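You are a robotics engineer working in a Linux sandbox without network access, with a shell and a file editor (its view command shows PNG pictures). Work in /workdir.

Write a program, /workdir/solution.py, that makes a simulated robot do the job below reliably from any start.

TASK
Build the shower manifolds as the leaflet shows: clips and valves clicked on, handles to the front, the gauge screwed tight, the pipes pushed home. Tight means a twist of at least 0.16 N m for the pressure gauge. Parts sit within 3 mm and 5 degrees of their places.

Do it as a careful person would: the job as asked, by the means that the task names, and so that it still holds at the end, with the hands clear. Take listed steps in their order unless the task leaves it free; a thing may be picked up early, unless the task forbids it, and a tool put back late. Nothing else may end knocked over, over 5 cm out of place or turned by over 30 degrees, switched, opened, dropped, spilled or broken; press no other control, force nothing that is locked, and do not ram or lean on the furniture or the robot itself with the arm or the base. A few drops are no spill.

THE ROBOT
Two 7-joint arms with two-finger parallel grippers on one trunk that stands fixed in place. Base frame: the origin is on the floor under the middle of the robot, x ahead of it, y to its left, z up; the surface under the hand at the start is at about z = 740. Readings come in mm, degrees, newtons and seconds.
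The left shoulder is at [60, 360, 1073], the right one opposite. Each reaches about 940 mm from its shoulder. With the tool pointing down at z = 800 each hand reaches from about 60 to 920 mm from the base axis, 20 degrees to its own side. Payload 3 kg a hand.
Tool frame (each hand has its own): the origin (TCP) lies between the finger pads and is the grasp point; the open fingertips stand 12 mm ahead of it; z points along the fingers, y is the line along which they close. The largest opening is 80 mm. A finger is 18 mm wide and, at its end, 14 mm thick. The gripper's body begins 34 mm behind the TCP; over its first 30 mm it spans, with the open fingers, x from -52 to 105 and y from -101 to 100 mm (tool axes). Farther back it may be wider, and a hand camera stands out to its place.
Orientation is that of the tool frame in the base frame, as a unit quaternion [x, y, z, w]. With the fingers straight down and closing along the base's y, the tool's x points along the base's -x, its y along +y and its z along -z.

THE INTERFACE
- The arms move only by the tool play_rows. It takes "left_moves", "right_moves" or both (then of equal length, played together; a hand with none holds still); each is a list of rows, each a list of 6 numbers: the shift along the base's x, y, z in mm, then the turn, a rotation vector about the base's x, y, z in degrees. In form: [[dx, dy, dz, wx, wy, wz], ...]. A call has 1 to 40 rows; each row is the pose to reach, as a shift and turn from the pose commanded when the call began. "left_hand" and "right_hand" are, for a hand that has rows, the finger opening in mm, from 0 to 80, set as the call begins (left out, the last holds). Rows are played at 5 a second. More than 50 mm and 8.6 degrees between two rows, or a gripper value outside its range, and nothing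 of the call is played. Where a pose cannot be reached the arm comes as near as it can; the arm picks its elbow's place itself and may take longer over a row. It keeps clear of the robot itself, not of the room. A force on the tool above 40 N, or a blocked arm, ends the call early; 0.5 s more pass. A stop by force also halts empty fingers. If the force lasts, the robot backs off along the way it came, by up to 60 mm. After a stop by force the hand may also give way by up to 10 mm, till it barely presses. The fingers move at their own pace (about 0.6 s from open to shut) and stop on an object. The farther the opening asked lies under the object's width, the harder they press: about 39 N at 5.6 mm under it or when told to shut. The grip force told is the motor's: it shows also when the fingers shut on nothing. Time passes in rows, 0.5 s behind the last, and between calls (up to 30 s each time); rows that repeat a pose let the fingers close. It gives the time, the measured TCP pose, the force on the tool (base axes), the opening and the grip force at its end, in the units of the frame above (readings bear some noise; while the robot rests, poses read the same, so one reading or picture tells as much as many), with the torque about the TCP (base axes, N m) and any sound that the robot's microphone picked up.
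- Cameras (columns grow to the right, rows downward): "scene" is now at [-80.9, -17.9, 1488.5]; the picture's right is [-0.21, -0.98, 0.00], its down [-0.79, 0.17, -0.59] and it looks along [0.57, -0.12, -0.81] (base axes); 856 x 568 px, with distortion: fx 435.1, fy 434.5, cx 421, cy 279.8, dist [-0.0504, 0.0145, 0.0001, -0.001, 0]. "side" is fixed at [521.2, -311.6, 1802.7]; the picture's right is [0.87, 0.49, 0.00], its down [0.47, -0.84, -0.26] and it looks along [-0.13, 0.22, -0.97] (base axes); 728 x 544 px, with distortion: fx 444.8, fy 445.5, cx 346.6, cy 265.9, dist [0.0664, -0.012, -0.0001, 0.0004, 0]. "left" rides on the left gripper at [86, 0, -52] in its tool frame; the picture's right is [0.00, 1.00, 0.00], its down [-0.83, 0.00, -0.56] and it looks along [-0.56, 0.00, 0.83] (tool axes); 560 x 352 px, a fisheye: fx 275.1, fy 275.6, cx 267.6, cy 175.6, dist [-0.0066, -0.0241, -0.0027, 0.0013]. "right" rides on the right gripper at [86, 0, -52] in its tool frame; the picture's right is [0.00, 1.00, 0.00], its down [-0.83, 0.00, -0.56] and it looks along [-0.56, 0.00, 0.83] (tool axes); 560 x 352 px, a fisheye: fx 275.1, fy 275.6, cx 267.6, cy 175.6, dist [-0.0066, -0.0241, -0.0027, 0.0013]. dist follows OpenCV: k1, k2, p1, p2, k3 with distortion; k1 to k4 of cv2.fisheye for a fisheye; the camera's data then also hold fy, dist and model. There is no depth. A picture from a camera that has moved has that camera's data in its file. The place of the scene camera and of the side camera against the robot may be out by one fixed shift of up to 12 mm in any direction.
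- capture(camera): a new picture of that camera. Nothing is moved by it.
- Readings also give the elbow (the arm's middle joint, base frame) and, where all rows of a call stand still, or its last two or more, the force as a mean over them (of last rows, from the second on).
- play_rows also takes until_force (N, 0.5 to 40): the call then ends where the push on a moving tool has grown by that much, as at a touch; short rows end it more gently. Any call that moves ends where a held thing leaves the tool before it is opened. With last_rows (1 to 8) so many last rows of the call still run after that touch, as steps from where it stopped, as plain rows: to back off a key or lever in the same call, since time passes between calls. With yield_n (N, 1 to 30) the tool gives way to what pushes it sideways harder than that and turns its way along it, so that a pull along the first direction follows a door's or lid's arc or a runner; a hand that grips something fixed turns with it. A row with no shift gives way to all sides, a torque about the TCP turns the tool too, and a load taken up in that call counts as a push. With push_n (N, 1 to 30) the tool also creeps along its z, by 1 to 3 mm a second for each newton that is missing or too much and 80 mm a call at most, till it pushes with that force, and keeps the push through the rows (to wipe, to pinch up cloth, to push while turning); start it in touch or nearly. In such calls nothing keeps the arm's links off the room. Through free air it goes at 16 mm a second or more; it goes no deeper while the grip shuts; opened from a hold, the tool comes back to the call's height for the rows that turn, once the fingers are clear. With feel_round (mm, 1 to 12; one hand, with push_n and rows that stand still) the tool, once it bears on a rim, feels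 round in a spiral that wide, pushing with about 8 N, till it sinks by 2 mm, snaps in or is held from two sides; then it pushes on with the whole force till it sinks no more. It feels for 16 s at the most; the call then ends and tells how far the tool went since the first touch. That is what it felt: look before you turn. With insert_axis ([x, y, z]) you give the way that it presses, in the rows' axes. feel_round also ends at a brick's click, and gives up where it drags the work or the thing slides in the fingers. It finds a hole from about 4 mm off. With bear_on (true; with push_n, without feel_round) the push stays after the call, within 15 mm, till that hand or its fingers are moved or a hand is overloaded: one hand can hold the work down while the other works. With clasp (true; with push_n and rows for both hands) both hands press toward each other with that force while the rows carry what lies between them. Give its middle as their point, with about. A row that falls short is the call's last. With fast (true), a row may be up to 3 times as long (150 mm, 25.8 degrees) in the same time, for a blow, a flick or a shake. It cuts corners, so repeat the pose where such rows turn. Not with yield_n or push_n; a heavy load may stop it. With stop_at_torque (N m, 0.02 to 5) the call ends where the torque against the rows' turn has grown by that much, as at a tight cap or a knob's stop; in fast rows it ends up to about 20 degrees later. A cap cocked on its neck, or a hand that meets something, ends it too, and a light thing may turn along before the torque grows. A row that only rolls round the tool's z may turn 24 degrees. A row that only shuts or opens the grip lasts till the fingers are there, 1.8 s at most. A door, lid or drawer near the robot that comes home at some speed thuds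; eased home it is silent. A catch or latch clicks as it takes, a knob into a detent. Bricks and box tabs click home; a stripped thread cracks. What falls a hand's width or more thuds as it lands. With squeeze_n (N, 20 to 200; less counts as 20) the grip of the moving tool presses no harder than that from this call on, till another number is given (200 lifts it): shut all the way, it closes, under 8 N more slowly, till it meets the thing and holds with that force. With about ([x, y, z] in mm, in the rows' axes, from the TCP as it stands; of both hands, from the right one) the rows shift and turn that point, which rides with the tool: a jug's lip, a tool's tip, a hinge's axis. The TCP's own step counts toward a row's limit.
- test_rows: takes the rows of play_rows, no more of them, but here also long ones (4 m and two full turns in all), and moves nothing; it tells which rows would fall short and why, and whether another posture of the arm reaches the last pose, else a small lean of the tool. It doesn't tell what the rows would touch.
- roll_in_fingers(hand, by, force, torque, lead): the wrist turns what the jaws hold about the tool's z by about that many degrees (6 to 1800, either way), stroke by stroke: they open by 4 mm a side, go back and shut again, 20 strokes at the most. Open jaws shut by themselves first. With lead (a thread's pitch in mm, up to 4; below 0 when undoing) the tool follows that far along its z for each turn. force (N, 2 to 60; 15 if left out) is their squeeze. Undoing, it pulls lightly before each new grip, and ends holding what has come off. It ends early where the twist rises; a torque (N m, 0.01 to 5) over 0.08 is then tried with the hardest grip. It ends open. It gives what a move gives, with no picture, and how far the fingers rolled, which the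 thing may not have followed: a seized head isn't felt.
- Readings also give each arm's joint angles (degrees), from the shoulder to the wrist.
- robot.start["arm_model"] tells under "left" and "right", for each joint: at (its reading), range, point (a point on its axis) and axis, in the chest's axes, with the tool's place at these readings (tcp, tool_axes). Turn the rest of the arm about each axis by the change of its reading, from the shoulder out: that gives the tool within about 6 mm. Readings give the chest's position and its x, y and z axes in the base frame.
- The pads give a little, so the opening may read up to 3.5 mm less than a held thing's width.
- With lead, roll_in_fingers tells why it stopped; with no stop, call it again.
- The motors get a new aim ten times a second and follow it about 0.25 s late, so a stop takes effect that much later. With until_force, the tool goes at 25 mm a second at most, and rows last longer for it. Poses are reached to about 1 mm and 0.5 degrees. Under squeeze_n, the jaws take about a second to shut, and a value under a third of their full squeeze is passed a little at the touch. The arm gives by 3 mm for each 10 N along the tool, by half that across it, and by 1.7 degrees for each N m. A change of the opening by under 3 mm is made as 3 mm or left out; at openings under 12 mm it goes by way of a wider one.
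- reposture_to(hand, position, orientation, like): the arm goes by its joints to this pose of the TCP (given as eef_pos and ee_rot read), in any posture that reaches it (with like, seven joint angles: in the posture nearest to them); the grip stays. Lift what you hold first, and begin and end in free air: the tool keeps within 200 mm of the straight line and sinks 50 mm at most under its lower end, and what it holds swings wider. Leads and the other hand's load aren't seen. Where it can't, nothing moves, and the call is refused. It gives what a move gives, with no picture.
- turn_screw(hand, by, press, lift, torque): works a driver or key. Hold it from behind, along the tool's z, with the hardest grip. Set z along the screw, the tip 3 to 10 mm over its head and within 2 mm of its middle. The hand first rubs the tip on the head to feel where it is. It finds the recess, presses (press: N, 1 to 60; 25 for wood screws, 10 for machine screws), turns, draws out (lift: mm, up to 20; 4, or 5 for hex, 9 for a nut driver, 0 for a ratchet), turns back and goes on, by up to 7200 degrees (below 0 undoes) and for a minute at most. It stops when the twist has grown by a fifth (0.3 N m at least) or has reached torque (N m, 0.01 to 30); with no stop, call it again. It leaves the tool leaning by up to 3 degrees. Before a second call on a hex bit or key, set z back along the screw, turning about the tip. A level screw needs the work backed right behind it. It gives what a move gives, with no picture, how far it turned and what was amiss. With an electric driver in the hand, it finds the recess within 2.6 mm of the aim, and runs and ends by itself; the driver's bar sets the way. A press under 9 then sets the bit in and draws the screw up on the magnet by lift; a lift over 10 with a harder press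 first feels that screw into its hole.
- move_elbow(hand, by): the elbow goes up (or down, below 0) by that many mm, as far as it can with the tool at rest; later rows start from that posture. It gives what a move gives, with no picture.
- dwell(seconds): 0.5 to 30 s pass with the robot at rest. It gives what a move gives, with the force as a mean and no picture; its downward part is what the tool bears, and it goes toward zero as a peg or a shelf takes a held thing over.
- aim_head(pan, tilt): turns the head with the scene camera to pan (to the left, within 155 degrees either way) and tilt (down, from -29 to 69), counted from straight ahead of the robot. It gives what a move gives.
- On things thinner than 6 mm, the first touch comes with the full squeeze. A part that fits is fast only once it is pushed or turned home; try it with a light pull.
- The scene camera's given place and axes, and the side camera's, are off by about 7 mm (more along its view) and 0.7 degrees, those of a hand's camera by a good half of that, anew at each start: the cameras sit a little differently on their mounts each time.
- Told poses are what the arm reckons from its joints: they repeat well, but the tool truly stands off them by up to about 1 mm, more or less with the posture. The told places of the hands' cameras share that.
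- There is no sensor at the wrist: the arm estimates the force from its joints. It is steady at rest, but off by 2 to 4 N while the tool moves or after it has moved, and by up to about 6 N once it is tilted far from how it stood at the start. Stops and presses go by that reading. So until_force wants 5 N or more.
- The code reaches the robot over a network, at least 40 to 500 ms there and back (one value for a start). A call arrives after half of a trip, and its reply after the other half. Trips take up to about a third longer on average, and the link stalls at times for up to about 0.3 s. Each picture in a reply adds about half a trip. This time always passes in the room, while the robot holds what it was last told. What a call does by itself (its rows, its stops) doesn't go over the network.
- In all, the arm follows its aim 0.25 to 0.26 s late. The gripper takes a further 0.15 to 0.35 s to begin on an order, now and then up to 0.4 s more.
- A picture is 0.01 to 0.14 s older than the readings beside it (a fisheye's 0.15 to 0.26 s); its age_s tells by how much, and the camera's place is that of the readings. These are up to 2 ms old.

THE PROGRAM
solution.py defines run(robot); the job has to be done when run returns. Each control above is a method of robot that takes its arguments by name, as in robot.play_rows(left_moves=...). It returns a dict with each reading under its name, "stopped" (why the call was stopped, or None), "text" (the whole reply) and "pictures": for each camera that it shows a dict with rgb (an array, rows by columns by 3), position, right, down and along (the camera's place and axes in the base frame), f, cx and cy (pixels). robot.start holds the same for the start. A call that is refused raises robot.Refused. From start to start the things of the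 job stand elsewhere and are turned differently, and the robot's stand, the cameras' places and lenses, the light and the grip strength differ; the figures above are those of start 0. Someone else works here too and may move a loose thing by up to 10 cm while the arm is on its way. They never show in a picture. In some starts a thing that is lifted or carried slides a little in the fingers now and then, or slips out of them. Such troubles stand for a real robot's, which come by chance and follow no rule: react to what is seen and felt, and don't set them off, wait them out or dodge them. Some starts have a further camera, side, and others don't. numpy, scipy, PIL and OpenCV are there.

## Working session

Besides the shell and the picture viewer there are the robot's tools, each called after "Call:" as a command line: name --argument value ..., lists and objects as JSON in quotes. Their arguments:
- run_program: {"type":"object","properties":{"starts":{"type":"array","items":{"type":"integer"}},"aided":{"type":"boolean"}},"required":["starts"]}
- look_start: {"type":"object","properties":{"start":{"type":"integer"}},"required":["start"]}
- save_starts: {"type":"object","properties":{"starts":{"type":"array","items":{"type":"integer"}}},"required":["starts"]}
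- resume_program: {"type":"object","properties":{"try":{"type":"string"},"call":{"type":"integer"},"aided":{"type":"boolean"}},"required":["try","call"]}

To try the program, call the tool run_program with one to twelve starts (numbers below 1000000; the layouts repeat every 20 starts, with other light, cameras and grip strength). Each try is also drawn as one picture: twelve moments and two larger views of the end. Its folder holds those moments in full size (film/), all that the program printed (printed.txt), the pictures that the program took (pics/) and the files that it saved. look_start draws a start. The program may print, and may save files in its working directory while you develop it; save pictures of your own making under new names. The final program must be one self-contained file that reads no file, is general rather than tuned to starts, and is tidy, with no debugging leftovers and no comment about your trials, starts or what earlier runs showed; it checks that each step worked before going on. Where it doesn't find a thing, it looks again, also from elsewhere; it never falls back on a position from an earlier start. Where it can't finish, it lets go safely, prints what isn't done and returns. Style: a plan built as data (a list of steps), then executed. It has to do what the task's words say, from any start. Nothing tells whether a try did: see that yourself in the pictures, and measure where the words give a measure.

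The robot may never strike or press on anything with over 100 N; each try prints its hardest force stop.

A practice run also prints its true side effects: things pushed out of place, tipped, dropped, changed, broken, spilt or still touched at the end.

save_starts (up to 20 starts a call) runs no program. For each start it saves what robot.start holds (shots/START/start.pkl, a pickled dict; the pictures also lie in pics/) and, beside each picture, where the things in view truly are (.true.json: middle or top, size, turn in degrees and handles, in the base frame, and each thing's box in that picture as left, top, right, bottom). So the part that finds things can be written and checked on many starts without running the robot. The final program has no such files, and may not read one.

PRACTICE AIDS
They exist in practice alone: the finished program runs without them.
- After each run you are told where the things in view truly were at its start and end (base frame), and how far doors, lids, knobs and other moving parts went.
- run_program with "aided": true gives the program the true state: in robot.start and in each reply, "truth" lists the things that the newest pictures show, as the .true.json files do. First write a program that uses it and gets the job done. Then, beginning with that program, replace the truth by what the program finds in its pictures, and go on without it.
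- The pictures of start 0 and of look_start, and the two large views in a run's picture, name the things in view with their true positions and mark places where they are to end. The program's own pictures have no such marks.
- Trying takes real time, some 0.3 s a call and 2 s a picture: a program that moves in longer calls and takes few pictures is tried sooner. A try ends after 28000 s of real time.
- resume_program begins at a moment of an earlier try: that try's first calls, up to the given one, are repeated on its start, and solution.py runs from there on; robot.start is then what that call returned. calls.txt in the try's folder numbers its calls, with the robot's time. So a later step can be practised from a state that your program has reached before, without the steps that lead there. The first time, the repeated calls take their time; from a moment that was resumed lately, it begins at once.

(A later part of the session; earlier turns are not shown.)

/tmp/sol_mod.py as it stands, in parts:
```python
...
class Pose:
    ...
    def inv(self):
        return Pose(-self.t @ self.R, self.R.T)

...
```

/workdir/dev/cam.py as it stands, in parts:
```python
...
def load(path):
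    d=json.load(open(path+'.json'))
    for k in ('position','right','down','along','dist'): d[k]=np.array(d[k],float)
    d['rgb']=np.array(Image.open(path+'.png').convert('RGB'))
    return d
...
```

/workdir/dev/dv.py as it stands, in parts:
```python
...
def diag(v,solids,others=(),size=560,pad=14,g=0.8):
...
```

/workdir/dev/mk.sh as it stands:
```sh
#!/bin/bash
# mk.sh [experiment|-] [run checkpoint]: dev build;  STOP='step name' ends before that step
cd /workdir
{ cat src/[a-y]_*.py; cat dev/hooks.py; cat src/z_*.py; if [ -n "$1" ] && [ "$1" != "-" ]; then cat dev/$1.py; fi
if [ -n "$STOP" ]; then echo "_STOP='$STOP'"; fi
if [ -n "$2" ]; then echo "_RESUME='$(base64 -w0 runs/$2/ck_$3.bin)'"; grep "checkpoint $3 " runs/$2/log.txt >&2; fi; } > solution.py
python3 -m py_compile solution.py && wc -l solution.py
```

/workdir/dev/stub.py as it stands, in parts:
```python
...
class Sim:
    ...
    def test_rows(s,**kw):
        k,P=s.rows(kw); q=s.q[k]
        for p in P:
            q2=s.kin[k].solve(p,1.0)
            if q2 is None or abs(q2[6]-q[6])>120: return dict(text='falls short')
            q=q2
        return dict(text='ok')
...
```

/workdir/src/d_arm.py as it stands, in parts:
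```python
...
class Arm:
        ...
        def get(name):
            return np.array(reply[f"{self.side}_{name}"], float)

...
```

Call:
run_program --starts '[400,401,402,403,404,405,406,407,408,409]'

```text
start 400: the program ran to its end; ended at 727 s after 383 calls; force stops 1, the hardest at 40 N; side effects: none; picture: runs/032_start400/film.png
truly, at the start (base frame, mm): hot manifold middle [460.0, 282.0, 785.0], turned 1.0 degrees; red pipe tail middle [552.0, -386.0, 797.0], turned -90.0 degrees; red pipe tail middle [553.0, -461.0, 797.0], turned -90.0 degrees; cold manifold middle [461.0, 201.0, 785.0], turned 1.0 degrees; blue pipe tail middle [477.0, -387.0, 797.0], turned -90.0 degrees; blue pipe tail middle [478.0, -462.0, 797.0], turned -90.0 degrees; blue pipe tail middle [478.0, -537.0, 797.0], turned -90.0 degrees; red push-fit valve middle [395.0, -387.0, 784.0], turned -90.0 degrees; red push-fit valve middle [395.0, -462.0, 784.0], turned -90.0 degrees; blue push-fit valve middle [315.0, -388.0, 784.0], turned -90.0 degrees; blue push-fit valve middle [315.0, -463.0, 784.0], turned -90.0 degrees; blue push-fit valve middle [316.0, -538.0, 784.0], turned -90.0 degrees; saddle clip middle [347.0, 122.0, 767.0], turned -89.0 degrees; saddle clip middle [427.0, 123.0, 767.0], turned -89.0 degrees; saddle clip middle [507.0, 124.0, 767.0], turned -89.0 degrees; saddle clip middle [600.0, 136.0, 760.0], turned -123.0 degrees
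truly, at the end (base frame, mm): hot manifold middle [505.0, -90.0, 784.0], turned -90.0 degrees; red pipe tail middle [505.0, -56.0, 876.0], turned -90.0 degrees; red pipe tail middle [505.0, -111.0, 876.0], turned -91.0 degrees; cold manifold middle [395.0, -89.0, 784.0], turned -90.0 degrees; blue pipe tail middle [396.0, -111.0, 876.0], turned -89.0 degrees; blue pipe tail middle [396.0, -165.0, 876.0], turned -90.0 degrees; blue pipe tail middle [396.0, -55.0, 876.0], turned -90.0 degrees; red push-fit valve middle [497.0, -111.0, 821.0], turned -91.0 degrees; red push-fit valve middle [497.0, -56.0, 821.0], turned -90.0 degrees; blue push-fit valve middle [388.0, -110.0, 821.0], turned -89.0 degrees; blue push-fit valve middle [388.0, -165.0, 821.0], turned -90.0 degrees; blue push-fit valve middle [388.0, -55.0, 821.0], turned -91.0 degrees; saddle clip middle [395.0, -202.0, 777.0], turned -90.0 degrees; saddle clip middle [505.0, -18.0, 777.0], turned -90.0 degrees; saddle clip middle [395.0, -18.0, 777.0], turned -90.0 degrees; saddle clip middle [505.0, -202.0, 777.0], turned 90.0 degrees

start 401: the program ran to its end; ended at 696 s after 395 calls; force stops 0; side effects: none; picture: runs/032_start401/film.png
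truly, at the start (base frame, mm): hot manifold middle [534.0, 238.0, 785.0], turned 0.0 degrees; red pipe tail middle [653.0, -405.0, 797.0], turned -92.0 degrees; red pipe tail middle [650.0, -480.0, 797.0], turned -92.0 degrees; cold manifold middle [534.0, 157.0, 785.0], turned 0.0 degrees; blue pipe tail middle [578.0, -402.0, 797.0], turned -92.0 degrees; blue pipe tail middle [575.0, -477.0, 797.0], turned -92.0 degrees; blue pipe tail middle [573.0, -552.0, 797.0], turned -92.0 degrees; red push-fit valve middle [496.0, -399.0, 784.0], turned -92.0 degrees; red push-fit valve middle [489.0, -469.0, 784.0], turned 45.0 degrees; blue push-fit valve middle [416.0, -396.0, 784.0], turned -92.0 degrees; blue push-fit valve middle [413.0, -471.0, 784.0], turned -92.0 degrees; blue push-fit valve middle [410.0, -546.0, 784.0], turned -92.0 degrees; saddle clip middle [444.0, 69.0, 760.0], turned 178.0 degrees; saddle clip middle [500.0, 80.0, 767.0], turned -90.0 degrees; saddle clip middle [580.0, 80.0, 767.0], turned -90.0 degrees; saddle clip middle [660.0, 80.0, 767.0], turned -90.0 degrees
truly, at the end (base frame, mm): hot manifold middle [605.0, -140.0, 784.0], turned -90.0 degrees; red pipe tail middle [606.0, -106.0, 876.0], turned -91.0 degrees; red pipe tail middle [606.0, -161.0, 876.0], turned -92.0 degrees; cold manifold middle [495.0, -139.0, 784.0], turned -90.0 degrees; blue pipe tail middle [496.0, -215.0, 876.0], turned -92.0 degrees; blue pipe tail middle [496.0, -160.0, 876.0], turned -92.0 degrees; blue pipe tail middle [495.0, -105.0, 876.0], turned -91.0 degrees; red push-fit valve middle [597.0, -106.0, 821.0], turned -90.0 degrees; red push-fit valve middle [597.0, -161.0, 821.0], turned -90.0 degrees; blue push-fit valve middle [487.0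, -105.0, 821.0], turned -90.0 degrees; blue push-fit valve middle [488.0, -160.0, 821.0], turned -90.0 degrees; blue push-fit valve middle [488.0, -215.0, 821.0], turned -90.0 degrees; saddle clip middle [495.0, -252.0, 777.0], turned 90.0 degrees; saddle clip middle [605.0, -68.0, 777.0], turned -90.0 degrees; saddle clip middle [495.0, -68.0, 777.0], turned -91.0 degrees; saddle clip middle [605.0, -252.0, 777.0], turned -90.0 degrees

start 402: the program ran to its end; ended at 210 s after 164 calls; force stops 0; side effects: mf clip0 is still touched; picture: runs/032_start402/film.png
truly, at the start (base frame, mm): hot manifold middle [558.0, 373.0, 785.0], turned 1.0 degrees; red pipe tail middle [644.0, -262.0, 797.0], turned -90.0 degrees; red pipe tail middle [643.0, -337.0, 797.0], turned -90.0 degrees; cold manifold middle [559.0, 292.0, 785.0], turned 1.0 degrees; blue pipe tail middle [569.0, -261.0, 797.0], turned -90.0 degrees; blue pipe tail middle [568.0, -336.0, 797.0], turned -90.0 degrees; blue pipe tail middle [568.0, -411.0, 797.0], turned -90.0 degrees; red push-fit valve middle [486.0, -261.0, 784.0], turned -90.0 degrees; red push-fit valve middle [486.0, -336.0, 784.0], turned -90.0 degrees; blue push-fit valve middle [406.0, -261.0, 784.0], turned -90.0 degrees; blue push-fit valve middle [406.0, -336.0, 784.0], turned -90.0 degrees; blue push-fit valve middle [405.0, -411.0, 784.0], turned -90.0 degrees; saddle clip middle [460.0, 214.0, 760.0], turned 88.0 degrees; saddle clip middle [526.0, 215.0, 767.0], turned -89.0 degrees; saddle clip middle [606.0, 216.0, 767.0], turned -89.0 degrees; saddle clip middle [702.0, 207.0, 760.0], turned -5.0 degrees
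truly, at the end (base frame, mm): hot manifold middle [605.0, 11.0, 784.0], turned -90.0 degrees; red pipe tail middle [644.0, -262.0, 797.0], turned -90.0 degrees; red pipe tail middle [643.0, -337.0, 797.0], turned -90.0 degrees; cold manifold middle [495.0, 12.0, 784.0], turned -90.0 degrees; blue pipe tail middle [569.0, -261.0, 797.0], turned -90.0 degrees; blue pipe tail middle [568.0, -336.0, 797.0], turned -90.0 degrees; blue pipe tail middle [568.0, -411.0, 797.0], turned -90.0 degrees; red push-fit valve middle [486.0, -261.0, 784.0], turned -90.0 degrees; red push-fit valve middle [486.0, -336.0, 784.0], turned -90.0 degrees; blue push-fit valve middle [406.0, -261.0, 784.0], turned -90.0 degrees; blue push-fit valve middle [406.0, -336.0, 784.0], turned -90.0 degrees; blue push-fit valve middle [405.0, -411.0, 784.0], turned -90.0 degrees; saddle clip middle [471.0, 1.0, 869.0], turned 90.0 degrees; saddle clip middle [605.0, 82.0, 777.0], turned -90.0 degrees; saddle clip middle [495.0, 82.0, 777.0], turned -90.0 degrees; saddle clip middle [702.0, 207.0, 760.0], turned -35.0 degrees
cold right clip: the left arm does not come up
cold right clip: the left arm does not come up
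cold right clip: the left arm does not come up
cold right clip: the left arm does not come up
cold right clip: the left arm does not come up
cold right clip: the left arm does not come up
cold right clip: the left arm does not come up
cold right clip: the left arm does not come up
not done: cold right clip, hot right clip, gauge, red valve 1, red valve 2, blue valve 1, blue valve 2, blue valve 3, check before the pipes, red pipe 1, red pipe 2, blue pipe 1, blue pipe 2, blue pipe 3, final check, clearing the hands
the hands are not clear: the left arm does not come up

start 403: the program ran to its end; ended at 546 s after 282 calls; force stops 0; side effects: none; picture: runs/032_start403/film.png
truly, at the start (base frame, mm): hot manifold middle [434.0, 238.0, 785.0], turned 0.0 degrees; red pipe tail middle [538.0, -410.0, 797.0], turned -89.0 degrees; red pipe tail middle [539.0, -485.0, 797.0], turned -89.0 degrees; cold manifold middle [434.0, 157.0, 785.0], turned 0.0 degrees; blue pipe tail middle [463.0, -410.0, 797.0], turned -89.0 degrees; blue pipe tail middle [464.0, -485.0, 797.0], turned -89.0 degrees; blue pipe tail middle [465.0, -560.0, 797.0], turned -89.0 degrees; red push-fit valve middle [381.0, -411.0, 784.0], turned -89.0 degrees; red push-fit valve middle [381.0, -486.0, 784.0], turned -89.0 degrees; blue push-fit valve middle [301.0, -412.0, 784.0], turned -89.0 degrees; blue push-fit valve middle [284.0, -463.0, 763.0], turned 124.0 degrees; blue push-fit valve middle [302.0, -562.0, 784.0], turned -89.0 degrees; saddle clip middle [320.0, 80.0, 767.0], turned -90.0 degrees; saddle clip middle [388.0, 67.0, 760.0], turned 117.0 degrees; saddle clip middle [480.0, 80.0, 767.0], turned -90.0 degrees; saddle clip middle [560.0, 80.0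, 767.0], turned -90.0 degrees
truly, at the end (base frame, mm): hot manifold middle [505.0, -140.0, 784.0], turned -90.0 degrees; red pipe tail middle [538.0, -410.0, 797.0], turned -89.0 degrees; red pipe tail middle [539.0, -485.0, 797.0], turned -89.0 degrees; cold manifold middle [395.0, -140.0, 784.0], turned -90.0 degrees; blue pipe tail middle [463.0, -410.0, 797.0], turned -89.0 degrees; blue pipe tail middle [464.0, -485.0, 797.0], turned -89.0 degrees; blue pipe tail middle [465.0, -560.0, 797.0], turned -89.0 degrees; red push-fit valve middle [497.0, -161.0, 821.0], turned -91.0 degrees; red push-fit valve middle [497.0, -106.0, 821.0], turned -90.0 degrees; blue push-fit valve middle [388.0, -161.0, 821.0], turned -90.0 degrees; blue push-fit valve middle [313.0, 81.0, 763.0], turned -150.0 degrees; blue push-fit valve middle [388.0, -106.0, 821.0], turned -90.0 degrees; saddle clip middle [505.0, -68.0, 777.0], turned -90.0 degrees; saddle clip middle [505.0, -252.0, 777.0], turned 90.0 degrees; saddle clip middle [395.0, -68.0, 777.0], turned -90.0 degrees; saddle clip middle [395.0, -252.0, 777.0], turned -90.0 degrees
blue valve 3: the right arm does not come up
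blue valve 3: the right arm does not come up
blue valve 3: the right arm does not come up
blue valve 3: the right arm does not come up
blue valve 3: the right arm does not come up
blue valve 3: the right arm does not come up
blue valve 3: the right arm does not come up
blue valve 3: the right arm does not come up
not done: blue valve 3, check before the pipes, red pipe 1, red pipe 2, blue pipe 1, blue pipe 2, blue pipe 3, final check, clearing the hands
the hands are not clear: the right arm does not come up

start 404: the program ran to its end; ended at 701 s after 404 calls; force stops 0; side effects: none; picture: runs/032_start404/film.png
truly, at the start (base frame, mm): hot manifold middle [476.0, 429.0, 785.0], turned -1.0 degrees; red pipe tail middle [605.0, -253.0, 797.0], turned -96.0 degrees; red pipe tail middle [597.0, -328.0, 797.0], turned -96.0 degrees; cold manifold middle [474.0, 348.0, 785.0], turned -1.0 degrees; blue pipe tail middle [530.0, -246.0, 797.0], turned -96.0 degrees; blue pipe tail middle [522.0, -321.0, 797.0], turned -96.0 degrees; blue pipe tail middle [515.0, -395.0, 797.0], turned -96.0 degrees; red push-fit valve middle [424.0, -255.0, 763.0], turned -134.0 degrees; red push-fit valve middle [440.0, -313.0, 784.0], turned -96.0 degrees; blue push-fit valve middle [368.0, -230.0, 784.0], turned -96.0 degrees; blue push-fit valve middle [361.0, -305.0, 784.0], turned -96.0 degrees; blue push-fit valve middle [353.0, -379.0, 784.0], turned -96.0 degrees; saddle clip middle [374.0, 274.0, 760.0], turned 146.0 degrees; saddle clip middle [439.0, 272.0, 767.0], turned -91.0 degrees; saddle clip middle [519.0, 271.0, 767.0], turned -91.0 degrees; saddle clip middle [599.0, 269.0, 767.0], turned -91.0 degrees
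truly, at the end (base frame, mm): hot manifold middle [555.0, 62.0, 784.0], turned -90.0 degrees; red pipe tail middle [555.0, 40.0, 876.0], turned -95.0 degrees; red pipe tail middle [555.0, 96.0, 876.0], turned -94.0 degrees; cold manifold middle [445.0, 60.0, 784.0], turned -90.0 degrees; blue pipe tail middle [445.0, -16.0, 876.0], turned -94.0 degrees; blue pipe tail middle [446.0, 94.0, 876.0], turned -94.0 degrees; blue pipe tail middle [445.0, 39.0, 876.0], turned -94.0 degrees; red push-fit valve middle [547.0, 41.0, 821.0], turned -89.0 degrees; red push-fit valve middle [547.0, 96.0, 821.0], turned -91.0 degrees; blue push-fit valve middle [438.0, 94.0, 821.0], turned -90.0 degrees; blue push-fit valve middle [437.0, 39.0, 821.0], turned -89.0 degrees; blue push-fit valve middle [437.0, -16.0, 821.0], turned -89.0 degrees; saddle clip middle [555.0, -52.0, 777.0], turned -90.0 degrees; saddle clip middle [445.0, -52.0, 777.0], turned -90.0 degrees; saddle clip middle [555.0, 132.0, 777.0], turned -90.0 degrees; saddle clip middle [445.0, 132.0, 777.0], turned -90.0 degrees

start 405: the program ran to its end; ended at 735 s after 426 calls; force stops 0; side effects: none; picture: runs/032_start405/film.png
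truly, at the start (base frame, mm): hot manifold middle [534.0, 388.0, 785.0], turned 0.0 degrees; red pipe tail middle [634.0, -236.0, 797.0], turned -89.0 degrees; red pipe tail middle [635.0, -311.0, 797.0], turned -89.0 degrees; cold manifold middle [534.0, 307.0, 785.0], turned 0.0 degrees; blue pipe tail middle [559.0, -237.0, 797.0], turned -89.0 degrees; blue pipe tail middle [560.0, -312.0, 797.0], turned -89.0 degrees; blue pipe tail middle [561.0, -387.0, 797.0], turned -89.0 degrees; red push-fit valve middle [476.0, -237.0, 784.0], turned -89.0 degrees; red push-fit valve middle [477.0, -312.0, 784.0], turned -89.0 degrees; blue push-fit valve middle [396.0, -238.0, 784.0], turned -89.0 degrees; blue push-fit valve middle [397.0, -313.0, 784.0], turned -89.0 degrees; blue push-fit valve middle [389.0, -429.0, 759.0], turned -90.0 degrees; saddle clip middle [424.0, 215.0, 760.0], turned -169.0 degrees; saddle clip middle [500.0, 230.0, 767.0], turned -90.0 degrees; saddle clip middle [580.0, 230.0, 767.0], turned -90.0 degrees; saddle clip middle [675.0, 217.0, 760.0], turned 144.0 degrees
truly, at the end (base frame, mm): hot manifold middle [605.0, 10.0, 784.0], turned -90.0 degrees; red pipe tail middle [606.0, -12.0, 876.0], turned -90.0 degrees; red pipe tail middle [605.0, 44.0, 876.0], turned -91.0 degrees; cold manifold middle [495.0, 11.0, 784.0], turned -90.0 degrees; blue pipe tail middle [497.0, -65.0, 876.0], turned -89.0 degrees; blue pipe tail middle [496.0, -10.0, 876.0], turned -91.0 degrees; blue pipe tail middle [496.0, 45.0, 876.0], turned -92.0 degrees; red push-fit valve middle [597.0, 44.0, 821.0], turned -91.0 degrees; red push-fit valve middle [597.0, -11.0, 821.0], turned -91.0 degrees; blue push-fit valve middle [487.0, 45.0, 821.0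], turned -91.0 degrees; blue push-fit valve middle [488.0, -10.0, 821.0], turned -91.0 degrees; blue push-fit valve middle [488.0, -65.0, 821.0], turned -89.0 degrees; saddle clip middle [495.0, -102.0, 777.0], turned 90.0 degrees; saddle clip middle [605.0, 82.0, 777.0], turned -90.0 degrees; saddle clip middle [495.0, 82.0, 777.0], turned -90.0 degrees; saddle clip middle [605.0, -102.0, 777.0], turned 90.0 degrees

start 406: the program ran to its end; ended at 644 s after 363 calls; force stops 1, the hardest at 40 N; side effects: none; picture: runs/032_start406/film.png
truly, at the start (base frame, mm): hot manifold middle [511.0, 229.0, 785.0], turned 2.0 degrees; red pipe tail middle [652.0, -425.0, 797.0], turned -88.0 degrees; red pipe tail middle [655.0, -500.0, 797.0], turned -88.0 degrees; cold manifold middle [514.0, 148.0, 785.0], turned 2.0 degrees; blue pipe tail middle [577.0, -428.0, 797.0], turned -88.0 degrees; blue pipe tail middle [580.0, -503.0, 797.0], turned -88.0 degrees; blue pipe tail middle [582.0, -578.0, 797.0], turned -88.0 degrees; red push-fit valve middle [494.0, -431.0, 784.0], turned -88.0 degrees; red push-fit valve middle [497.0, -506.0, 784.0], turned -88.0 degrees; blue push-fit valve middle [414.0, -433.0, 784.0], turned -88.0 degrees; blue push-fit valve middle [417.0, -508.0, 784.0], turned -88.0 degrees; blue push-fit valve middle [420.0, -583.0, 784.0], turned -88.0 degrees; saddle clip middle [402.0, 67.0, 767.0], turned -88.0 degrees; saddle clip middle [501.0, 63.0, 760.0], turned -65.0 degrees; saddle clip middle [580.0, 60.0, 760.0], turned -155.0 degrees; saddle clip middle [642.0, 75.0, 767.0], turned -88.0 degrees
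truly, at the end (base frame, mm): hot manifold middle [605.0, -140.0, 784.0], turned -90.0 degrees; red pipe tail middle [606.0, -161.0, 876.0], turned -88.0 degrees; red pipe tail middle [605.0, -106.0, 876.0], turned -87.0 degrees; cold manifold middle [495.0, -140.0, 784.0], turned -90.0 degrees; blue pipe tail middle [496.0, -107.0, 876.0], turned -88.0 degrees; blue pipe tail middle [495.0, -216.0, 876.0], turned -89.0 degrees; blue pipe tail middle [496.0, -161.0, 876.0], turned -89.0 degrees; red push-fit valve middle [597.0, -106.0, 821.0], turned -90.0 degrees; red push-fit valve middle [598.0, -161.0, 821.0], turned -90.0 degrees; blue push-fit valve middle [487.0, -106.0, 821.0], turned -90.0 degrees; blue push-fit valve middle [488.0, -216.0, 821.0], turned -90.0 degrees; blue push-fit valve middle [488.0, -161.0, 821.0], turned -91.0 degrees; saddle clip middle [495.0, -68.0, 777.0], turned -90.0 degrees; saddle clip middle [495.0, -252.0, 777.0], turned 91.0 degrees; saddle clip middle [605.0, -252.0, 777.0], turned 90.0 degrees; saddle clip middle [605.0, -68.0, 777.0], turned -90.0 degrees

start 407: the program ran to its end; ended at 850 s after 455 calls; force stops 0; side effects: none; picture: runs/032_start407/film.png
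truly, at the start (base frame, mm): hot manifold middle [445.0, 280.0, 785.0], turned 0.0 degrees; red pipe tail middle [534.0, -383.0, 797.0], turned -89.0 degrees; red pipe tail middle [535.0, -458.0, 797.0], turned -89.0 degrees; cold manifold middle [445.0, 199.0, 785.0], turned 0.0 degrees; blue pipe tail middle [459.0, -384.0, 797.0], turned -89.0 degrees; blue pipe tail middle [460.0, -459.0, 797.0], turned -89.0 degrees; blue pipe tail middle [462.0, -534.0, 797.0], turned -89.0 degrees; red push-fit valve middle [376.0, -386.0, 784.0], turned -89.0 degrees; red push-fit valve middle [386.0, -487.0, 764.0], turned 86.0 degrees; blue push-fit valve middle [325.0, -411.0, 763.0], turned -57.0 degrees; blue push-fit valve middle [298.0, -462.0, 784.0], turned -89.0 degrees; blue push-fit valve middle [299.0, -537.0, 784.0], turned -89.0 degrees; saddle clip middle [350.0, 132.0, 760.0], turned -113.0 degrees; saddle clip middle [426.0, 117.0, 760.0], turned -10.0 degrees; saddle clip middle [489.0, 141.0, 760.0], turned -173.0 degrees; saddle clip middle [571.0, 123.0, 767.0], turned -90.0 degrees
truly, at the end (base frame, mm): hot manifold middle [505.0, -90.0, 784.0], turned -90.0 degrees; red pipe tail middle [506.0, -56.0, 876.0], turned -89.0 degrees; red pipe tail middle [506.0, -112.0, 876.0], turned -89.0 degrees; cold manifold middle [395.0, -90.0, 784.0], turned -90.0 degrees; blue pipe tail middle [396.0, -56.0, 876.0], turned -89.0 degrees; blue pipe tail middle [396.0, -111.0, 876.0], turned -90.0 degrees; blue pipe tail middle [397.0, -166.0, 876.0], turned -88.0 degrees; red push-fit valve middle [498.0, -56.0, 821.0], turned -91.0 degrees; red push-fit valve middle [498.0, -111.0, 821.0], turned -90.0 degrees; blue push-fit valve middle [388.0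, -166.0, 821.0], turned -88.0 degrees; blue push-fit valve middle [388.0, -111.0, 821.0], turned -89.0 degrees; blue push-fit valve middle [388.0, -56.0, 821.0], turned -90.0 degrees; saddle clip middle [395.0, -18.0, 777.0], turned 90.0 degrees; saddle clip middle [395.0, -202.0, 777.0], turned 90.0 degrees; saddle clip middle [505.0, -18.0, 777.0], turned 90.0 degrees; saddle clip middle [505.0, -202.0, 777.0], turned -90.0 degrees
hot right clip: the clip slipped out of the fingers

start 408: the program ran to its end; ended at 741 s after 403 calls; force stops 1, the hardest at 40 N; side effects: none; picture: runs/032_start408/film.png
truly, at the start (base frame, mm): hot manifold middle [470.0, 431.0, 785.0], turned 1.0 degrees; red pipe tail middle [603.0, -220.0, 797.0], turned -95.0 degrees; red pipe tail middle [597.0, -295.0, 797.0], turned -95.0 degrees; cold manifold middle [472.0, 350.0, 785.0], turned 1.0 degrees; blue pipe tail middle [529.0, -214.0, 797.0], turned -95.0 degrees; blue pipe tail middle [522.0, -288.0, 797.0], turned -95.0 degrees; blue pipe tail middle [516.0, -363.0, 797.0], turned -95.0 degrees; red push-fit valve middle [446.0, -207.0, 784.0], turned -95.0 degrees; red push-fit valve middle [440.0, -281.0, 784.0], turned -95.0 degrees; blue push-fit valve middle [366.0, -200.0, 784.0], turned -95.0 degrees; blue push-fit valve middle [341.0, -265.0, 763.0], turned 158.0 degrees; blue push-fit valve middle [354.0, -349.0, 784.0], turned -95.0 degrees; saddle clip middle [360.0, 270.0, 767.0], turned -89.0 degrees; saddle clip middle [440.0, 272.0, 767.0], turned -89.0 degrees; saddle clip middle [516.0, 291.0, 760.0], turned 57.0 degrees; saddle clip middle [600.0, 275.0, 767.0], turned -89.0 degrees
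truly, at the end (base frame, mm): hot manifold middle [555.0, 60.0, 784.0], turned -90.0 degrees; red pipe tail middle [555.0, 39.0, 876.0], turned -93.0 degrees; red pipe tail middle [556.0, 94.0, 876.0], turned -92.0 degrees; cold manifold middle [445.0, 61.0, 784.0], turned -90.0 degrees; blue pipe tail middle [446.0, 95.0, 876.0], turned -92.0 degrees; blue pipe tail middle [446.0, 40.0, 876.0], turned -93.0 degrees; blue pipe tail middle [446.0, -15.0, 876.0], turned -92.0 degrees; red push-fit valve middle [548.0, 94.0, 821.0], turned -90.0 degrees; red push-fit valve middle [548.0, 39.0, 821.0], turned -89.0 degrees; blue push-fit valve middle [437.0, 95.0, 821.0], turned -90.0 degrees; blue push-fit valve middle [438.0, -15.0, 821.0], turned -89.0 degrees; blue push-fit valve middle [437.0, 40.0, 821.0], turned -89.0 degrees; saddle clip middle [445.0, -52.0, 777.0], turned -90.0 degrees; saddle clip middle [445.0, 132.0, 777.0], turned -90.0 degrees; saddle clip middle [555.0, -52.0, 777.0], turned 91.0 degrees; saddle clip middle [555.0, 132.0, 777.0], turned -90.0 degrees

start 409: the program ran to its end; ended at 750 s after 431 calls; force stops 2, the hardest at 40 N; side effects: none; picture: runs/032_start409/film.png
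truly, at the start (base frame, mm): hot manifold middle [468.0, 378.0, 785.0], turned 2.0 degrees; red pipe tail middle [604.0, -293.0, 797.0], turned -94.0 degrees; red pipe tail middle [599.0, -368.0, 797.0], turned -94.0 degrees; cold manifold middle [471.0, 297.0, 785.0], turned 2.0 degrees; blue pipe tail middle [530.0, -288.0, 797.0], turned -94.0 degrees; blue pipe tail middle [524.0, -362.0, 797.0], turned -94.0 degrees; blue pipe tail middle [518.0, -437.0, 797.0], turned -94.0 degrees; red push-fit valve middle [447.0, -281.0, 784.0], turned -94.0 degrees; red push-fit valve middle [441.0, -356.0, 784.0], turned -94.0 degrees; blue push-fit valve middle [367.0, -275.0, 784.0], turned -94.0 degrees; blue push-fit valve middle [386.0, -318.0, 763.0], turned 43.0 degrees; blue push-fit valve middle [356.0, -425.0, 784.0], turned -94.0 degrees; saddle clip middle [359.0, 216.0, 767.0], turned -88.0 degrees; saddle clip middle [439.0, 219.0, 767.0], turned -88.0 degrees; saddle clip middle [519.0, 222.0, 767.0], turned -88.0 degrees; saddle clip middle [599.0, 225.0, 767.0], turned -88.0 degrees
truly, at the end (base frame, mm): hot manifold middle [555.0, 10.0, 784.0], turned -90.0 degrees; red pipe tail middle [555.0, -10.0, 876.0], turned -93.0 degrees; red pipe tail middle [555.0, 44.0, 876.0], turned -92.0 degrees; cold manifold middle [445.0, 10.0, 784.0], turned -90.0 degrees; blue pipe tail middle [446.0, 44.0, 876.0], turned -93.0 degrees; blue pipe tail middle [446.0, -10.0, 876.0], turned -95.0 degrees; blue pipe tail middle [446.0, -66.0, 876.0], turned -94.0 degrees; red push-fit valve middle [548.0, 44.0, 821.0], turned -90.0 degrees; red push-fit valve middle [548.0, -11.0, 821.0], turned -89.0 degrees; blue push-fit valve middle [438.0, 44.0, 821.0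], turned -90.0 degrees; blue push-fit valve middle [438.0, -66.0, 821.0], turned -90.0 degrees; blue push-fit valve middle [438.0, -11.0, 821.0], turned -90.0 degrees; saddle clip middle [555.0, -102.0, 777.0], turned -90.0 degrees; saddle clip middle [445.0, 82.0, 777.0], turned -90.0 degrees; saddle clip middle [555.0, 82.0, 777.0], turned -91.0 degrees; saddle clip middle [445.0, -102.0, 777.0], turned -90.0 degrees
```

```bash
cd /workdir && sed -n '128,142p' runs/032_start402/calls.txt | cut -c1-330; echo; sed -n '246,260p' runs/032_start403/calls.txt | cut -c1-330
```

```text
128 180.1 s test_rows
129 185.9 s play_rows
130 186.1 s capture
131 186.5 s test_rows
132 190.6 s play_rows
133 190.8 s capture
134 193.6 s play_rows
135 195.4 s play_rows
136 196.7 s play_rows
137 198.4 s play_rows
138 198.5 s test_rows
139 198.7 s test_rows
140 200.0 s play_rows
141 200.3 s test_rows
142 200.4 s test_rows

246 515.0 s capture
247 517.6 s play_rows
248 519.5 s play_rows
249 521.0 s play_rows
250 521.2 s test_rows
251 525.7 s play_rows
252 526.0 s capture
253 529.0 s play_rows
254 530.1 s play_rows
255 531.6 s play_rows
256 532.0 s test_rows
257 532.3 s test_rows
258 533.5 s play_rows
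259 534.0 s test_rows
260 534.2 s test_rows
```

View /workdir/runs/032_start402/film.png

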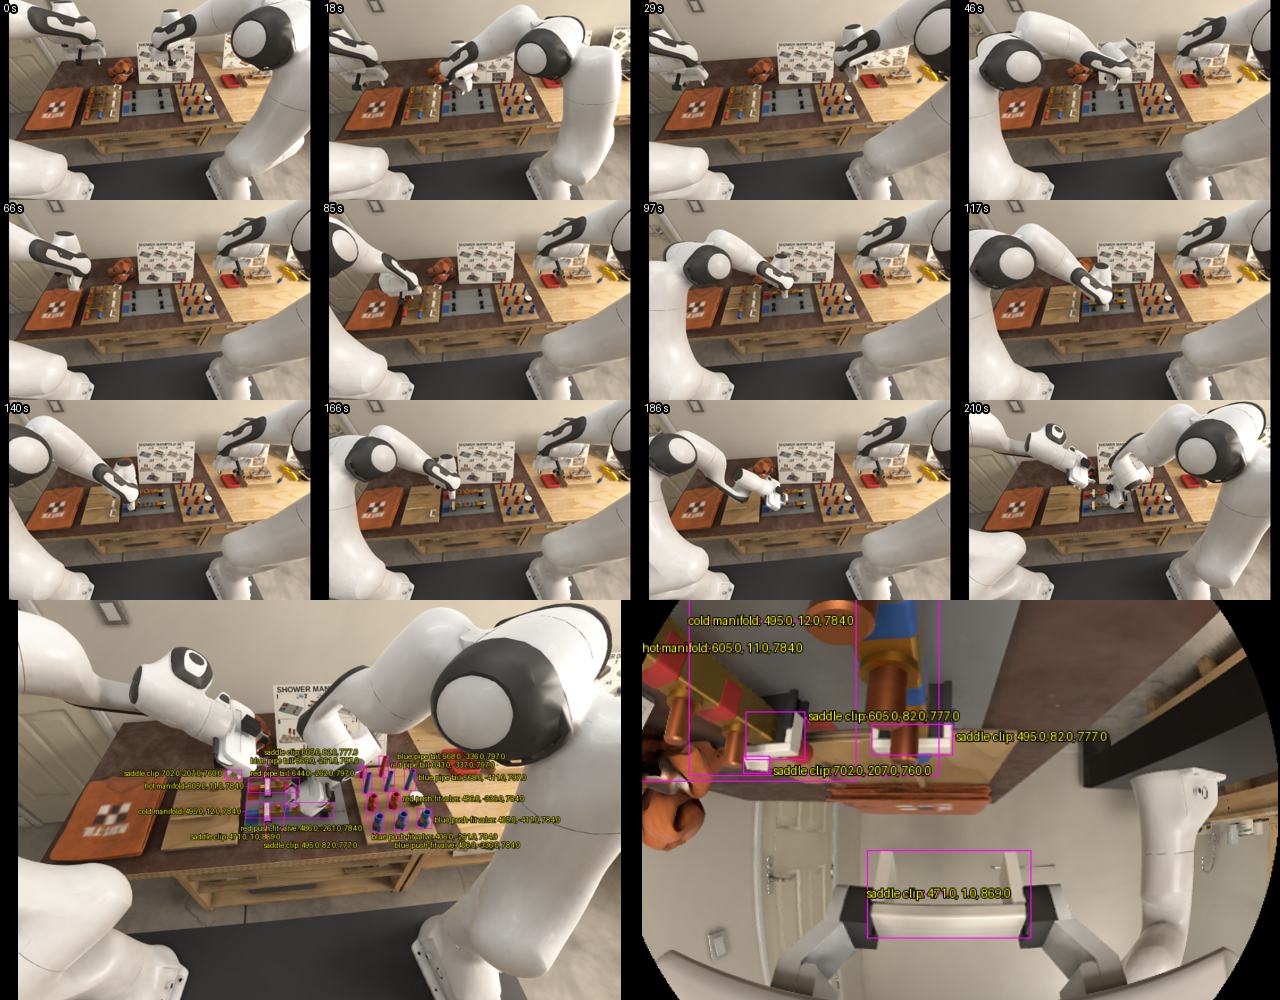

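```bash
cd /workdir && cp solution.py /workdir/dev/final_v1.py && dev/mk.sh -
```

```text
2278 solution.py
```

Call:
run_program --starts '[402,403]'

```text
start 402: the program ran to its end; ended at 755 s after 403 calls; force stops 0; side effects: none; picture: runs/033_start402/film.png
truly, at the start (base frame, mm): hot manifold middle [558.0, 373.0, 785.0], turned 1.0 degrees; red pipe tail middle [644.0, -262.0, 797.0], turned -90.0 degrees; red pipe tail middle [643.0, -337.0, 797.0], turned -90.0 degrees; cold manifold middle [559.0, 292.0, 785.0], turned 1.0 degrees; blue pipe tail middle [569.0, -261.0, 797.0], turned -90.0 degrees; blue pipe tail middle [568.0, -336.0, 797.0], turned -90.0 degrees; blue pipe tail middle [568.0, -411.0, 797.0], turned -90.0 degrees; red push-fit valve middle [486.0, -261.0, 784.0], turned -90.0 degrees; red push-fit valve middle [486.0, -336.0, 784.0], turned -90.0 degrees; blue push-fit valve middle [406.0, -261.0, 784.0], turned -90.0 degrees; blue push-fit valve middle [406.0, -336.0, 784.0], turned -90.0 degrees; blue push-fit valve middle [405.0, -411.0, 784.0], turned -90.0 degrees; saddle clip middle [460.0, 214.0, 760.0], turned 88.0 degrees; saddle clip middle [526.0, 215.0, 767.0], turned -89.0 degrees; saddle clip middle [606.0, 216.0, 767.0], turned -89.0 degrees; saddle clip middle [702.0, 207.0, 760.0], turned -5.0 degrees
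truly, at the end (base frame, mm): hot manifold middle [605.0, 10.0, 784.0], turned -90.0 degrees; red pipe tail middle [605.0, -12.0, 876.0], turned -90.0 degrees; red pipe tail middle [605.0, 44.0, 876.0], turned -89.0 degrees; cold manifold middle [495.0, 11.0, 784.0], turned -90.0 degrees; blue pipe tail middle [496.0, 45.0, 876.0], turned -89.0 degrees; blue pipe tail middle [495.0, -11.0, 876.0], turned -91.0 degrees; blue pipe tail middle [495.0, -66.0, 876.0], turned -90.0 degrees; red push-fit valve middle [597.0, 44.0, 821.0], turned -90.0 degrees; red push-fit valve middle [597.0, -11.0, 821.0], turned -90.0 degrees; blue push-fit valve middle [488.0, 45.0, 821.0], turned -90.0 degrees; blue push-fit valve middle [488.0, -65.0, 821.0], turned -90.0 degrees; blue push-fit valve middle [487.0, -10.0, 821.0], turned -90.0 degrees; saddle clip middle [495.0, -102.0, 777.0], turned 90.0 degrees; saddle clip middle [605.0, 82.0, 777.0], turned -90.0 degrees; saddle clip middle [495.0, 82.0, 777.0], turned -90.0 degrees; saddle clip middle [605.0, -102.0, 777.0], turned 91.0 degrees

start 403: the program ran to its end; ended at 586 s after 301 calls; force stops 0; side effects: none; picture: runs/033_start403/film.png
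truly, at the start (base frame, mm): hot manifold middle [434.0, 238.0, 785.0], turned 0.0 degrees; red pipe tail middle [538.0, -410.0, 797.0], turned -89.0 degrees; red pipe tail middle [539.0, -485.0, 797.0], turned -89.0 degrees; cold manifold middle [434.0, 157.0, 785.0], turned 0.0 degrees; blue pipe tail middle [463.0, -410.0, 797.0], turned -89.0 degrees; blue pipe tail middle [464.0, -485.0, 797.0], turned -89.0 degrees; blue pipe tail middle [465.0, -560.0, 797.0], turned -89.0 degrees; red push-fit valve middle [381.0, -411.0, 784.0], turned -89.0 degrees; red push-fit valve middle [381.0, -486.0, 784.0], turned -89.0 degrees; blue push-fit valve middle [301.0, -412.0, 784.0], turned -89.0 degrees; blue push-fit valve middle [284.0, -463.0, 763.0], turned 124.0 degrees; blue push-fit valve middle [302.0, -562.0, 784.0], turned -89.0 degrees; saddle clip middle [320.0, 80.0, 767.0], turned -90.0 degrees; saddle clip middle [388.0, 67.0, 760.0], turned 117.0 degrees; saddle clip middle [480.0, 80.0, 767.0], turned -90.0 degrees; saddle clip middle [560.0, 80.0, 767.0], turned -90.0 degrees
truly, at the end (base frame, mm): hot manifold middle [505.0, -140.0, 784.0], turned -90.0 degrees; red pipe tail middle [538.0, -410.0, 797.0], turned -89.0 degrees; red pipe tail middle [539.0, -485.0, 797.0], turned -89.0 degrees; cold manifold middle [396.0, -140.0, 784.0], turned -90.0 degrees; blue pipe tail middle [463.0, -411.0, 797.0], turned -89.0 degrees; blue pipe tail middle [464.0, -486.0, 797.0], turned -89.0 degrees; blue pipe tail middle [465.0, -561.0, 797.0], turned -89.0 degrees; red push-fit valve middle [497.0, -161.0, 821.0], turned -91.0 degrees; red push-fit valve middle [497.0, -106.0, 821.0], turned -90.0 degrees; blue push-fit valve middle [388.0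, -161.0, 821.0], turned -90.0 degrees; blue push-fit valve middle [313.0, 81.0, 763.0], turned -150.0 degrees; blue push-fit valve middle [388.0, -106.0, 821.0], turned -91.0 degrees; saddle clip middle [505.0, -68.0, 777.0], turned -90.0 degrees; saddle clip middle [395.0, -252.0, 777.0], turned 90.0 degrees; saddle clip middle [395.0, -68.0, 777.0], turned -90.0 degrees; saddle clip middle [505.0, -252.0, 777.0], turned 90.0 degrees
blue valve 3: the blue valve lies too close to something for that grip
blue valve 3: the right arm does not come up
blue valve 3: the right arm does not come up
blue valve 3: the right arm does not come up
blue valve 3: the right arm does not come up
blue valve 3: the right arm does not come up
blue valve 3: the right arm does not come up
blue valve 3: the right arm does not come up
not done: blue valve 3, check before the pipes, red pipe 1, red pipe 2, blue pipe 1, blue pipe 2, blue pipe 3, final check, clearing the hands
the hands are not clear: the right arm does not come up
```

```bash
cd /workdir && sed -n '/## blue valve 3/,$p' runs/033_start403/log.txt | grep -v '^  loose' | sed -E 's/ F \[[^]]*\] T \[[^]]*\]//; s/ +/ /g' | cut -c1-420 | head -48
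```

```text
## blue valve 3
 [529.2] R at [ 295.7 -483.3 856.9] ypr [ 8.5 18.6 -55.7] err [-0.5 -1.2 -0.4] op 80.0 g 0.0 q [-18 -12 -14 168 6 42 20] {'right_hand': 80.0} 
 [529.2] R picture p059 off [-0.4 -0.9 -0.1] bias [ 0.2 1.2 -0.8]
 [531.2] R at [ 308. -498.9 851.3] ypr [ 14.1 27.5 -54.6] err [ 0.4 0.1 -0.2] op 80.0 g 0.0 q [-17 -2 -17 158 12 53 12] {'right_hand': 80.0} 
 [531.2] R picture p060 off [ 0.4 0.7 -0.1] bias [ 0.2 1.3 -0.8]
 examine 0.76 [ 287.5 -469.5 764.8] [0.2 1. 0. ]
 waist 0.99
 way ASIDE blue valve 132 right right [ 289.1 -468.5 764.8] [335.3 58.7 765.3] None
 [540.9] R at [ 289.3 -469. 803.9] ypr [ 11.5 22.4 -55.4] err [-0. -0.7 0.1] op 77.0 g 0.0 q [-14 2 -15 166 19 36 10] {'right_hand': 77.0} 
 [540.9] R picture p061 off [ 0.1 -0.4 -0.1] bias [ 0.2 1.3 -0.8]
 pick blue valve 0.86 [ 0.1 0.4 -0.1] [-12.7 -8.8 -0. ] hold [ 0.8 -3.7 32. ] [ 34.8 -106.5 -106.5] 34
 way ASIDE blue valve 80 right right [ 289.1 -468.1 764.8] [ 315.4 -439.9 765.3] None
 [546.0] R at [ 313.4 -452. 804.2] ypr [-6.9 23.3 33.3] err [ 0.2 -0. 0.5] op 38.0 g 0.1 q [ -6 2 -9 166 -34 33 -18] {'right_hand': 38.4} 
 [546.0] R picture p062 off [-0.1 -0.1 0.5] bias [ 0.2 1.3 -0.8]
 pick blue valve 0.89 [0. 0.1 0.3] [7.7 5.3 0.1] hold [ 1.6 -3.1 61. ] [-109.9 66.5 71.7] 40
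!! TROUBLE blue valve 3 the blue valve lies too close to something for that grip
== checkpoint 14 call 265 picture 62 real 865 cpu 31
## blue valve 3
 way ASIDE blue valve 132 right right [ 289.1 -468. 765.1] [335.3 58.7 765.3] None
 [556.8] R at [ 289.5 -468. 804.1] ypr [ 11.4 22.1 -55.4] err [ 0.2 -0.1 0.1] op 77.0 g 0.1 q [-12 1 -16 166 19 35 10] {'right_hand': 77.0} 
 [556.8] R picture p063 off [0. 0.1 0.1] bias [ 0.2 1.3 -0.8]
 pick blue valve 0.83 [-0.1 -0.2 -0.2] [-6.8 -4.8 0.2] hold [ 1.1 -3.2 32. ] [ 39.7 -102.6 -102.6] 33
 [559.9] R at [ 289.1 -468.3 767.6] ypr [ 7.4 18.7 -55.7] err [ 0.3 -0.4 -0.7] op 77.0 g 0.0 q [-12 10 -11 167 27 23 6] {'until_force': 9} 
 [561.5] R at [ 289. -468.3 767.6] ypr [ 7.4 18.7 -55.6] err [ 0.2 -0.4 -0.7] op 64.4 g 32.8 q [-12 10 -11 167 26 23 6] {'right_hand': 0.0} 
 [563.0] R at [ 289. -468.5 799.8] ypr [ 7.1 22. -55.7] err [ 0.2 -0.6 -0.5] op 64.4 g 32.8 q [-11 2 -16 167 14 33 16] 
 [567.8] R at [319.5 86.3 800.7] ypr [-6.5 23.7 29.6] err [ 0.1 -0.1 0. ] op 64.4 g 33.0 q [ 39 32 18 117 1 55 26] 
 [567.8] R picture p064 off [-0.1 -0.1 -0.5] bias [ 0.1 1.3 -0.9]
 grip 0.84 [-0.6 -0.1 -0.1 -0.2 0.1 1. 7.4 0. ]
 [571.1] R at [319.5 85.9 768.2] ypr [-4.3 16.7 30.6] err [ 1.1 -0.1 4.5] op 64.0 g 31.5 q [ 41 33 17 121 -3 42 27] {'until_force': 6} stopped in row 11 (right hand): FORCE 
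 [572.2] R at [319.5 86. 768.3] ypr [-4.4 16.7 30.6] err [0. 0.1 0.1] op 77.0 g 0.0 q [ 41 33 17 121 -3 42 27] {'right_hand': 77.0} 
 [573.7] R at [319.4 86.5 813.7] ypr [-4.8 16.9 30.7] err [-0.1 0.5 0.4] op 77.0 g 0.1 q [ 40 28 18 122 -1 47 27] 
 way mount blue valve 166 left right [319.3 86.4 765.3] [ 396.1 -215.1 788.5] [470. 110.1 845.7]
 test right right hand would fall short: row 2 (row 2: the arm would meet the other arm; short by 80.0 mm and 0.0 degrees; another posture of the arm reaches the last pose)
 test right right hand would fall short: row 2 (row 2: the arm would meet the other arm; short by 80.0 mm and 0.0 degrees; another posture of the arm reaches the last pose)
 [575.6] R at [319.5 86.3 911.2] ypr [-4.7 16.8 30.6] err [ 0. 0.3 -139.4] op 77.0 g 0.1 q [ 38 16 20 122 3 59 26] ['right hand out of reach, approached as far as the arm can: row 3 (row 3: the arm would meet the other arm; short by 21.0 mm and 0.0 degrees)']
!! TROUBLE blue valve 3 the right arm does not come up
== checkpoint 15 call 280 picture 64 real 913 cpu 39
## blue valve 3
 way mount blue valve 166 left right [319.3 86.4 765.3] [ 396.1 -215.1 788.5] [470. 110.1 845.7]
 test right right hand would fall short: row 1 (row 1: the arm would meet the other arm; short by 79.0 mm and 0.0 degrees; another posture of the arm reaches the last pose)
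 test right right hand would fall short: row 1 (row 1: the arm would meet the other arm; short by 79.0 mm and 0.0 degrees; another posture of the arm reaches the last pose)
 [577.1] R at [319.6 86.6 911.3] ypr [-4.8 16.9 30.7] err [ 0.1 0.3 -139.3] op 77.0 g 0.1 q [ 38 16 20 122 3 59 26] ['right hand out of reach, approached as far as the arm can: row 1 (row 1: the arm would meet the other arm; short by 35.0 mm and 0.0 degrees)']
!! TROUBLE blue valve 3 the right arm does not come up
== checkpoint 16 call 283 picture 64 real 915 cpu 39
## blue valve 3
 way mount blue valve 166 left right [319.3 86.4 765.3] [ 396.1 -215.1 788.5] [470. 110.1 845.7]
 test right right hand would fall short: row 1 (row 1: the arm would meet the other arm; short by 79.0 mm and 0.0 degrees; another posture of the arm reaches the last pose)
 test right right hand would fall short: row 1 (row 1: the arm would meet the other arm; short by 79.0 mm and 0.0 degrees; another posture of the arm reaches the last pose)
```

```bash
cd /workdir && python3 - <<'P'
import pickle
d=pickle.load(open('shots/3/start.pkl','rb'))
print(d['arm_model']['left']['range']); print(d['arm_model']['right']['range'])
P
grep -c "'reposture'" runs/03[013]_start*/log.txt | tr '\n' ' '; grep -h '^  test' runs/03[013]_start*/log.txt | wc -l
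```

```text
[[-164.0, 164.0], [-99.0, 99.0], [-164.0, 164.0], [6.0, 174.0], [-164.0, 164.0], [-33.0, 179.0], [-209.0, 119.0]]
[[-164.0, 164.0], [-99.0, 99.0], [-164.0, 164.0], [6.0, 174.0], [-164.0, 164.0], [-33.0, 179.0], [-209.0, 119.0]]
runs/030_start300/log.txt:0 runs/030_start301/log.txt:0 runs/030_start302/log.txt:0 runs/030_start303/log.txt:0 runs/030_start304/log.txt:0 runs/030_start305/log.txt:0 runs/030_start306/log.txt:0 runs/030_start307/log.txt:0 runs/030_start308/log.txt:0 runs/030_start309/log.txt:1 runs/031_start310/log.txt:0 runs/031_start311/log.txt:0 runs/031_start312/log.txt:0 runs/031_start313/log.txt:0 runs/031_start314/log.txt:0 runs/031_start315/log.txt:0 runs/031_start316/log.txt:0 runs/031_start317/log.txt:0 runs/031_start318/log.txt:0 runs/031_start319/log.txt:0 runs/033_start402/log.txt:0 runs/033_start403/log.txt:0 19
```

```bash
cd /workdir && cat > solution.py <<'P'
import numpy as np
from scipy.spatial.transform import Rotation as Ro
def run(robot):
    def show(r,tag):
        print(tag,{k:r[k] for k in r if k.startswith('left_') and any(w in k for w in('pos','rot','joint','elbow'))}, r.get('stopped'))
    s=robot.start; show(s,'start'); print({k:s[k] for k in s if k.startswith('right_') and any(w in k for w in('pos','rot','joint','elbow'))})
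    R=Ro.from_quat(s['left_ee_rot']); z=R.as_matrix()[:,2]; print('axes',R.as_matrix().round(2).T.tolist())
    for name,d in (('up',(0,0,1)),('back',-z),('out',(0,1,0)),('outup',(0,.7,.7))):
        rows=[[*(float(c)*k*40 for c in d),0,0,0] for k in range(1,7)]
        print(name,robot.test_rows(left_moves=rows)['text'][:400])
    w=(Ro.from_matrix(np.diag([-1.,1,-1]))*R.inv()).as_rotvec(degrees=True); print('w',w)
    d=np.array([520,460,990])-np.array(s['left_eef_pos'])
    print('direct',robot.test_rows(left_moves=[[*(d*k/10),*(w*k/10)] for k in range(1,11)])['text'][:500])
    r=robot.move_elbow(hand='left',by=400); show(r,'elbow'); print(r['text'][:300])
    print('direct',robot.test_rows(left_moves=[[*(d*k/10),*(w*k/10)] for k in range(1,11)])['text'][:500])
    print('up',robot.test_rows(left_moves=[[0,0,40*k,0,0,0] for k in range(1,7)])['text'][:500])
P
```

```text
(no output)
```

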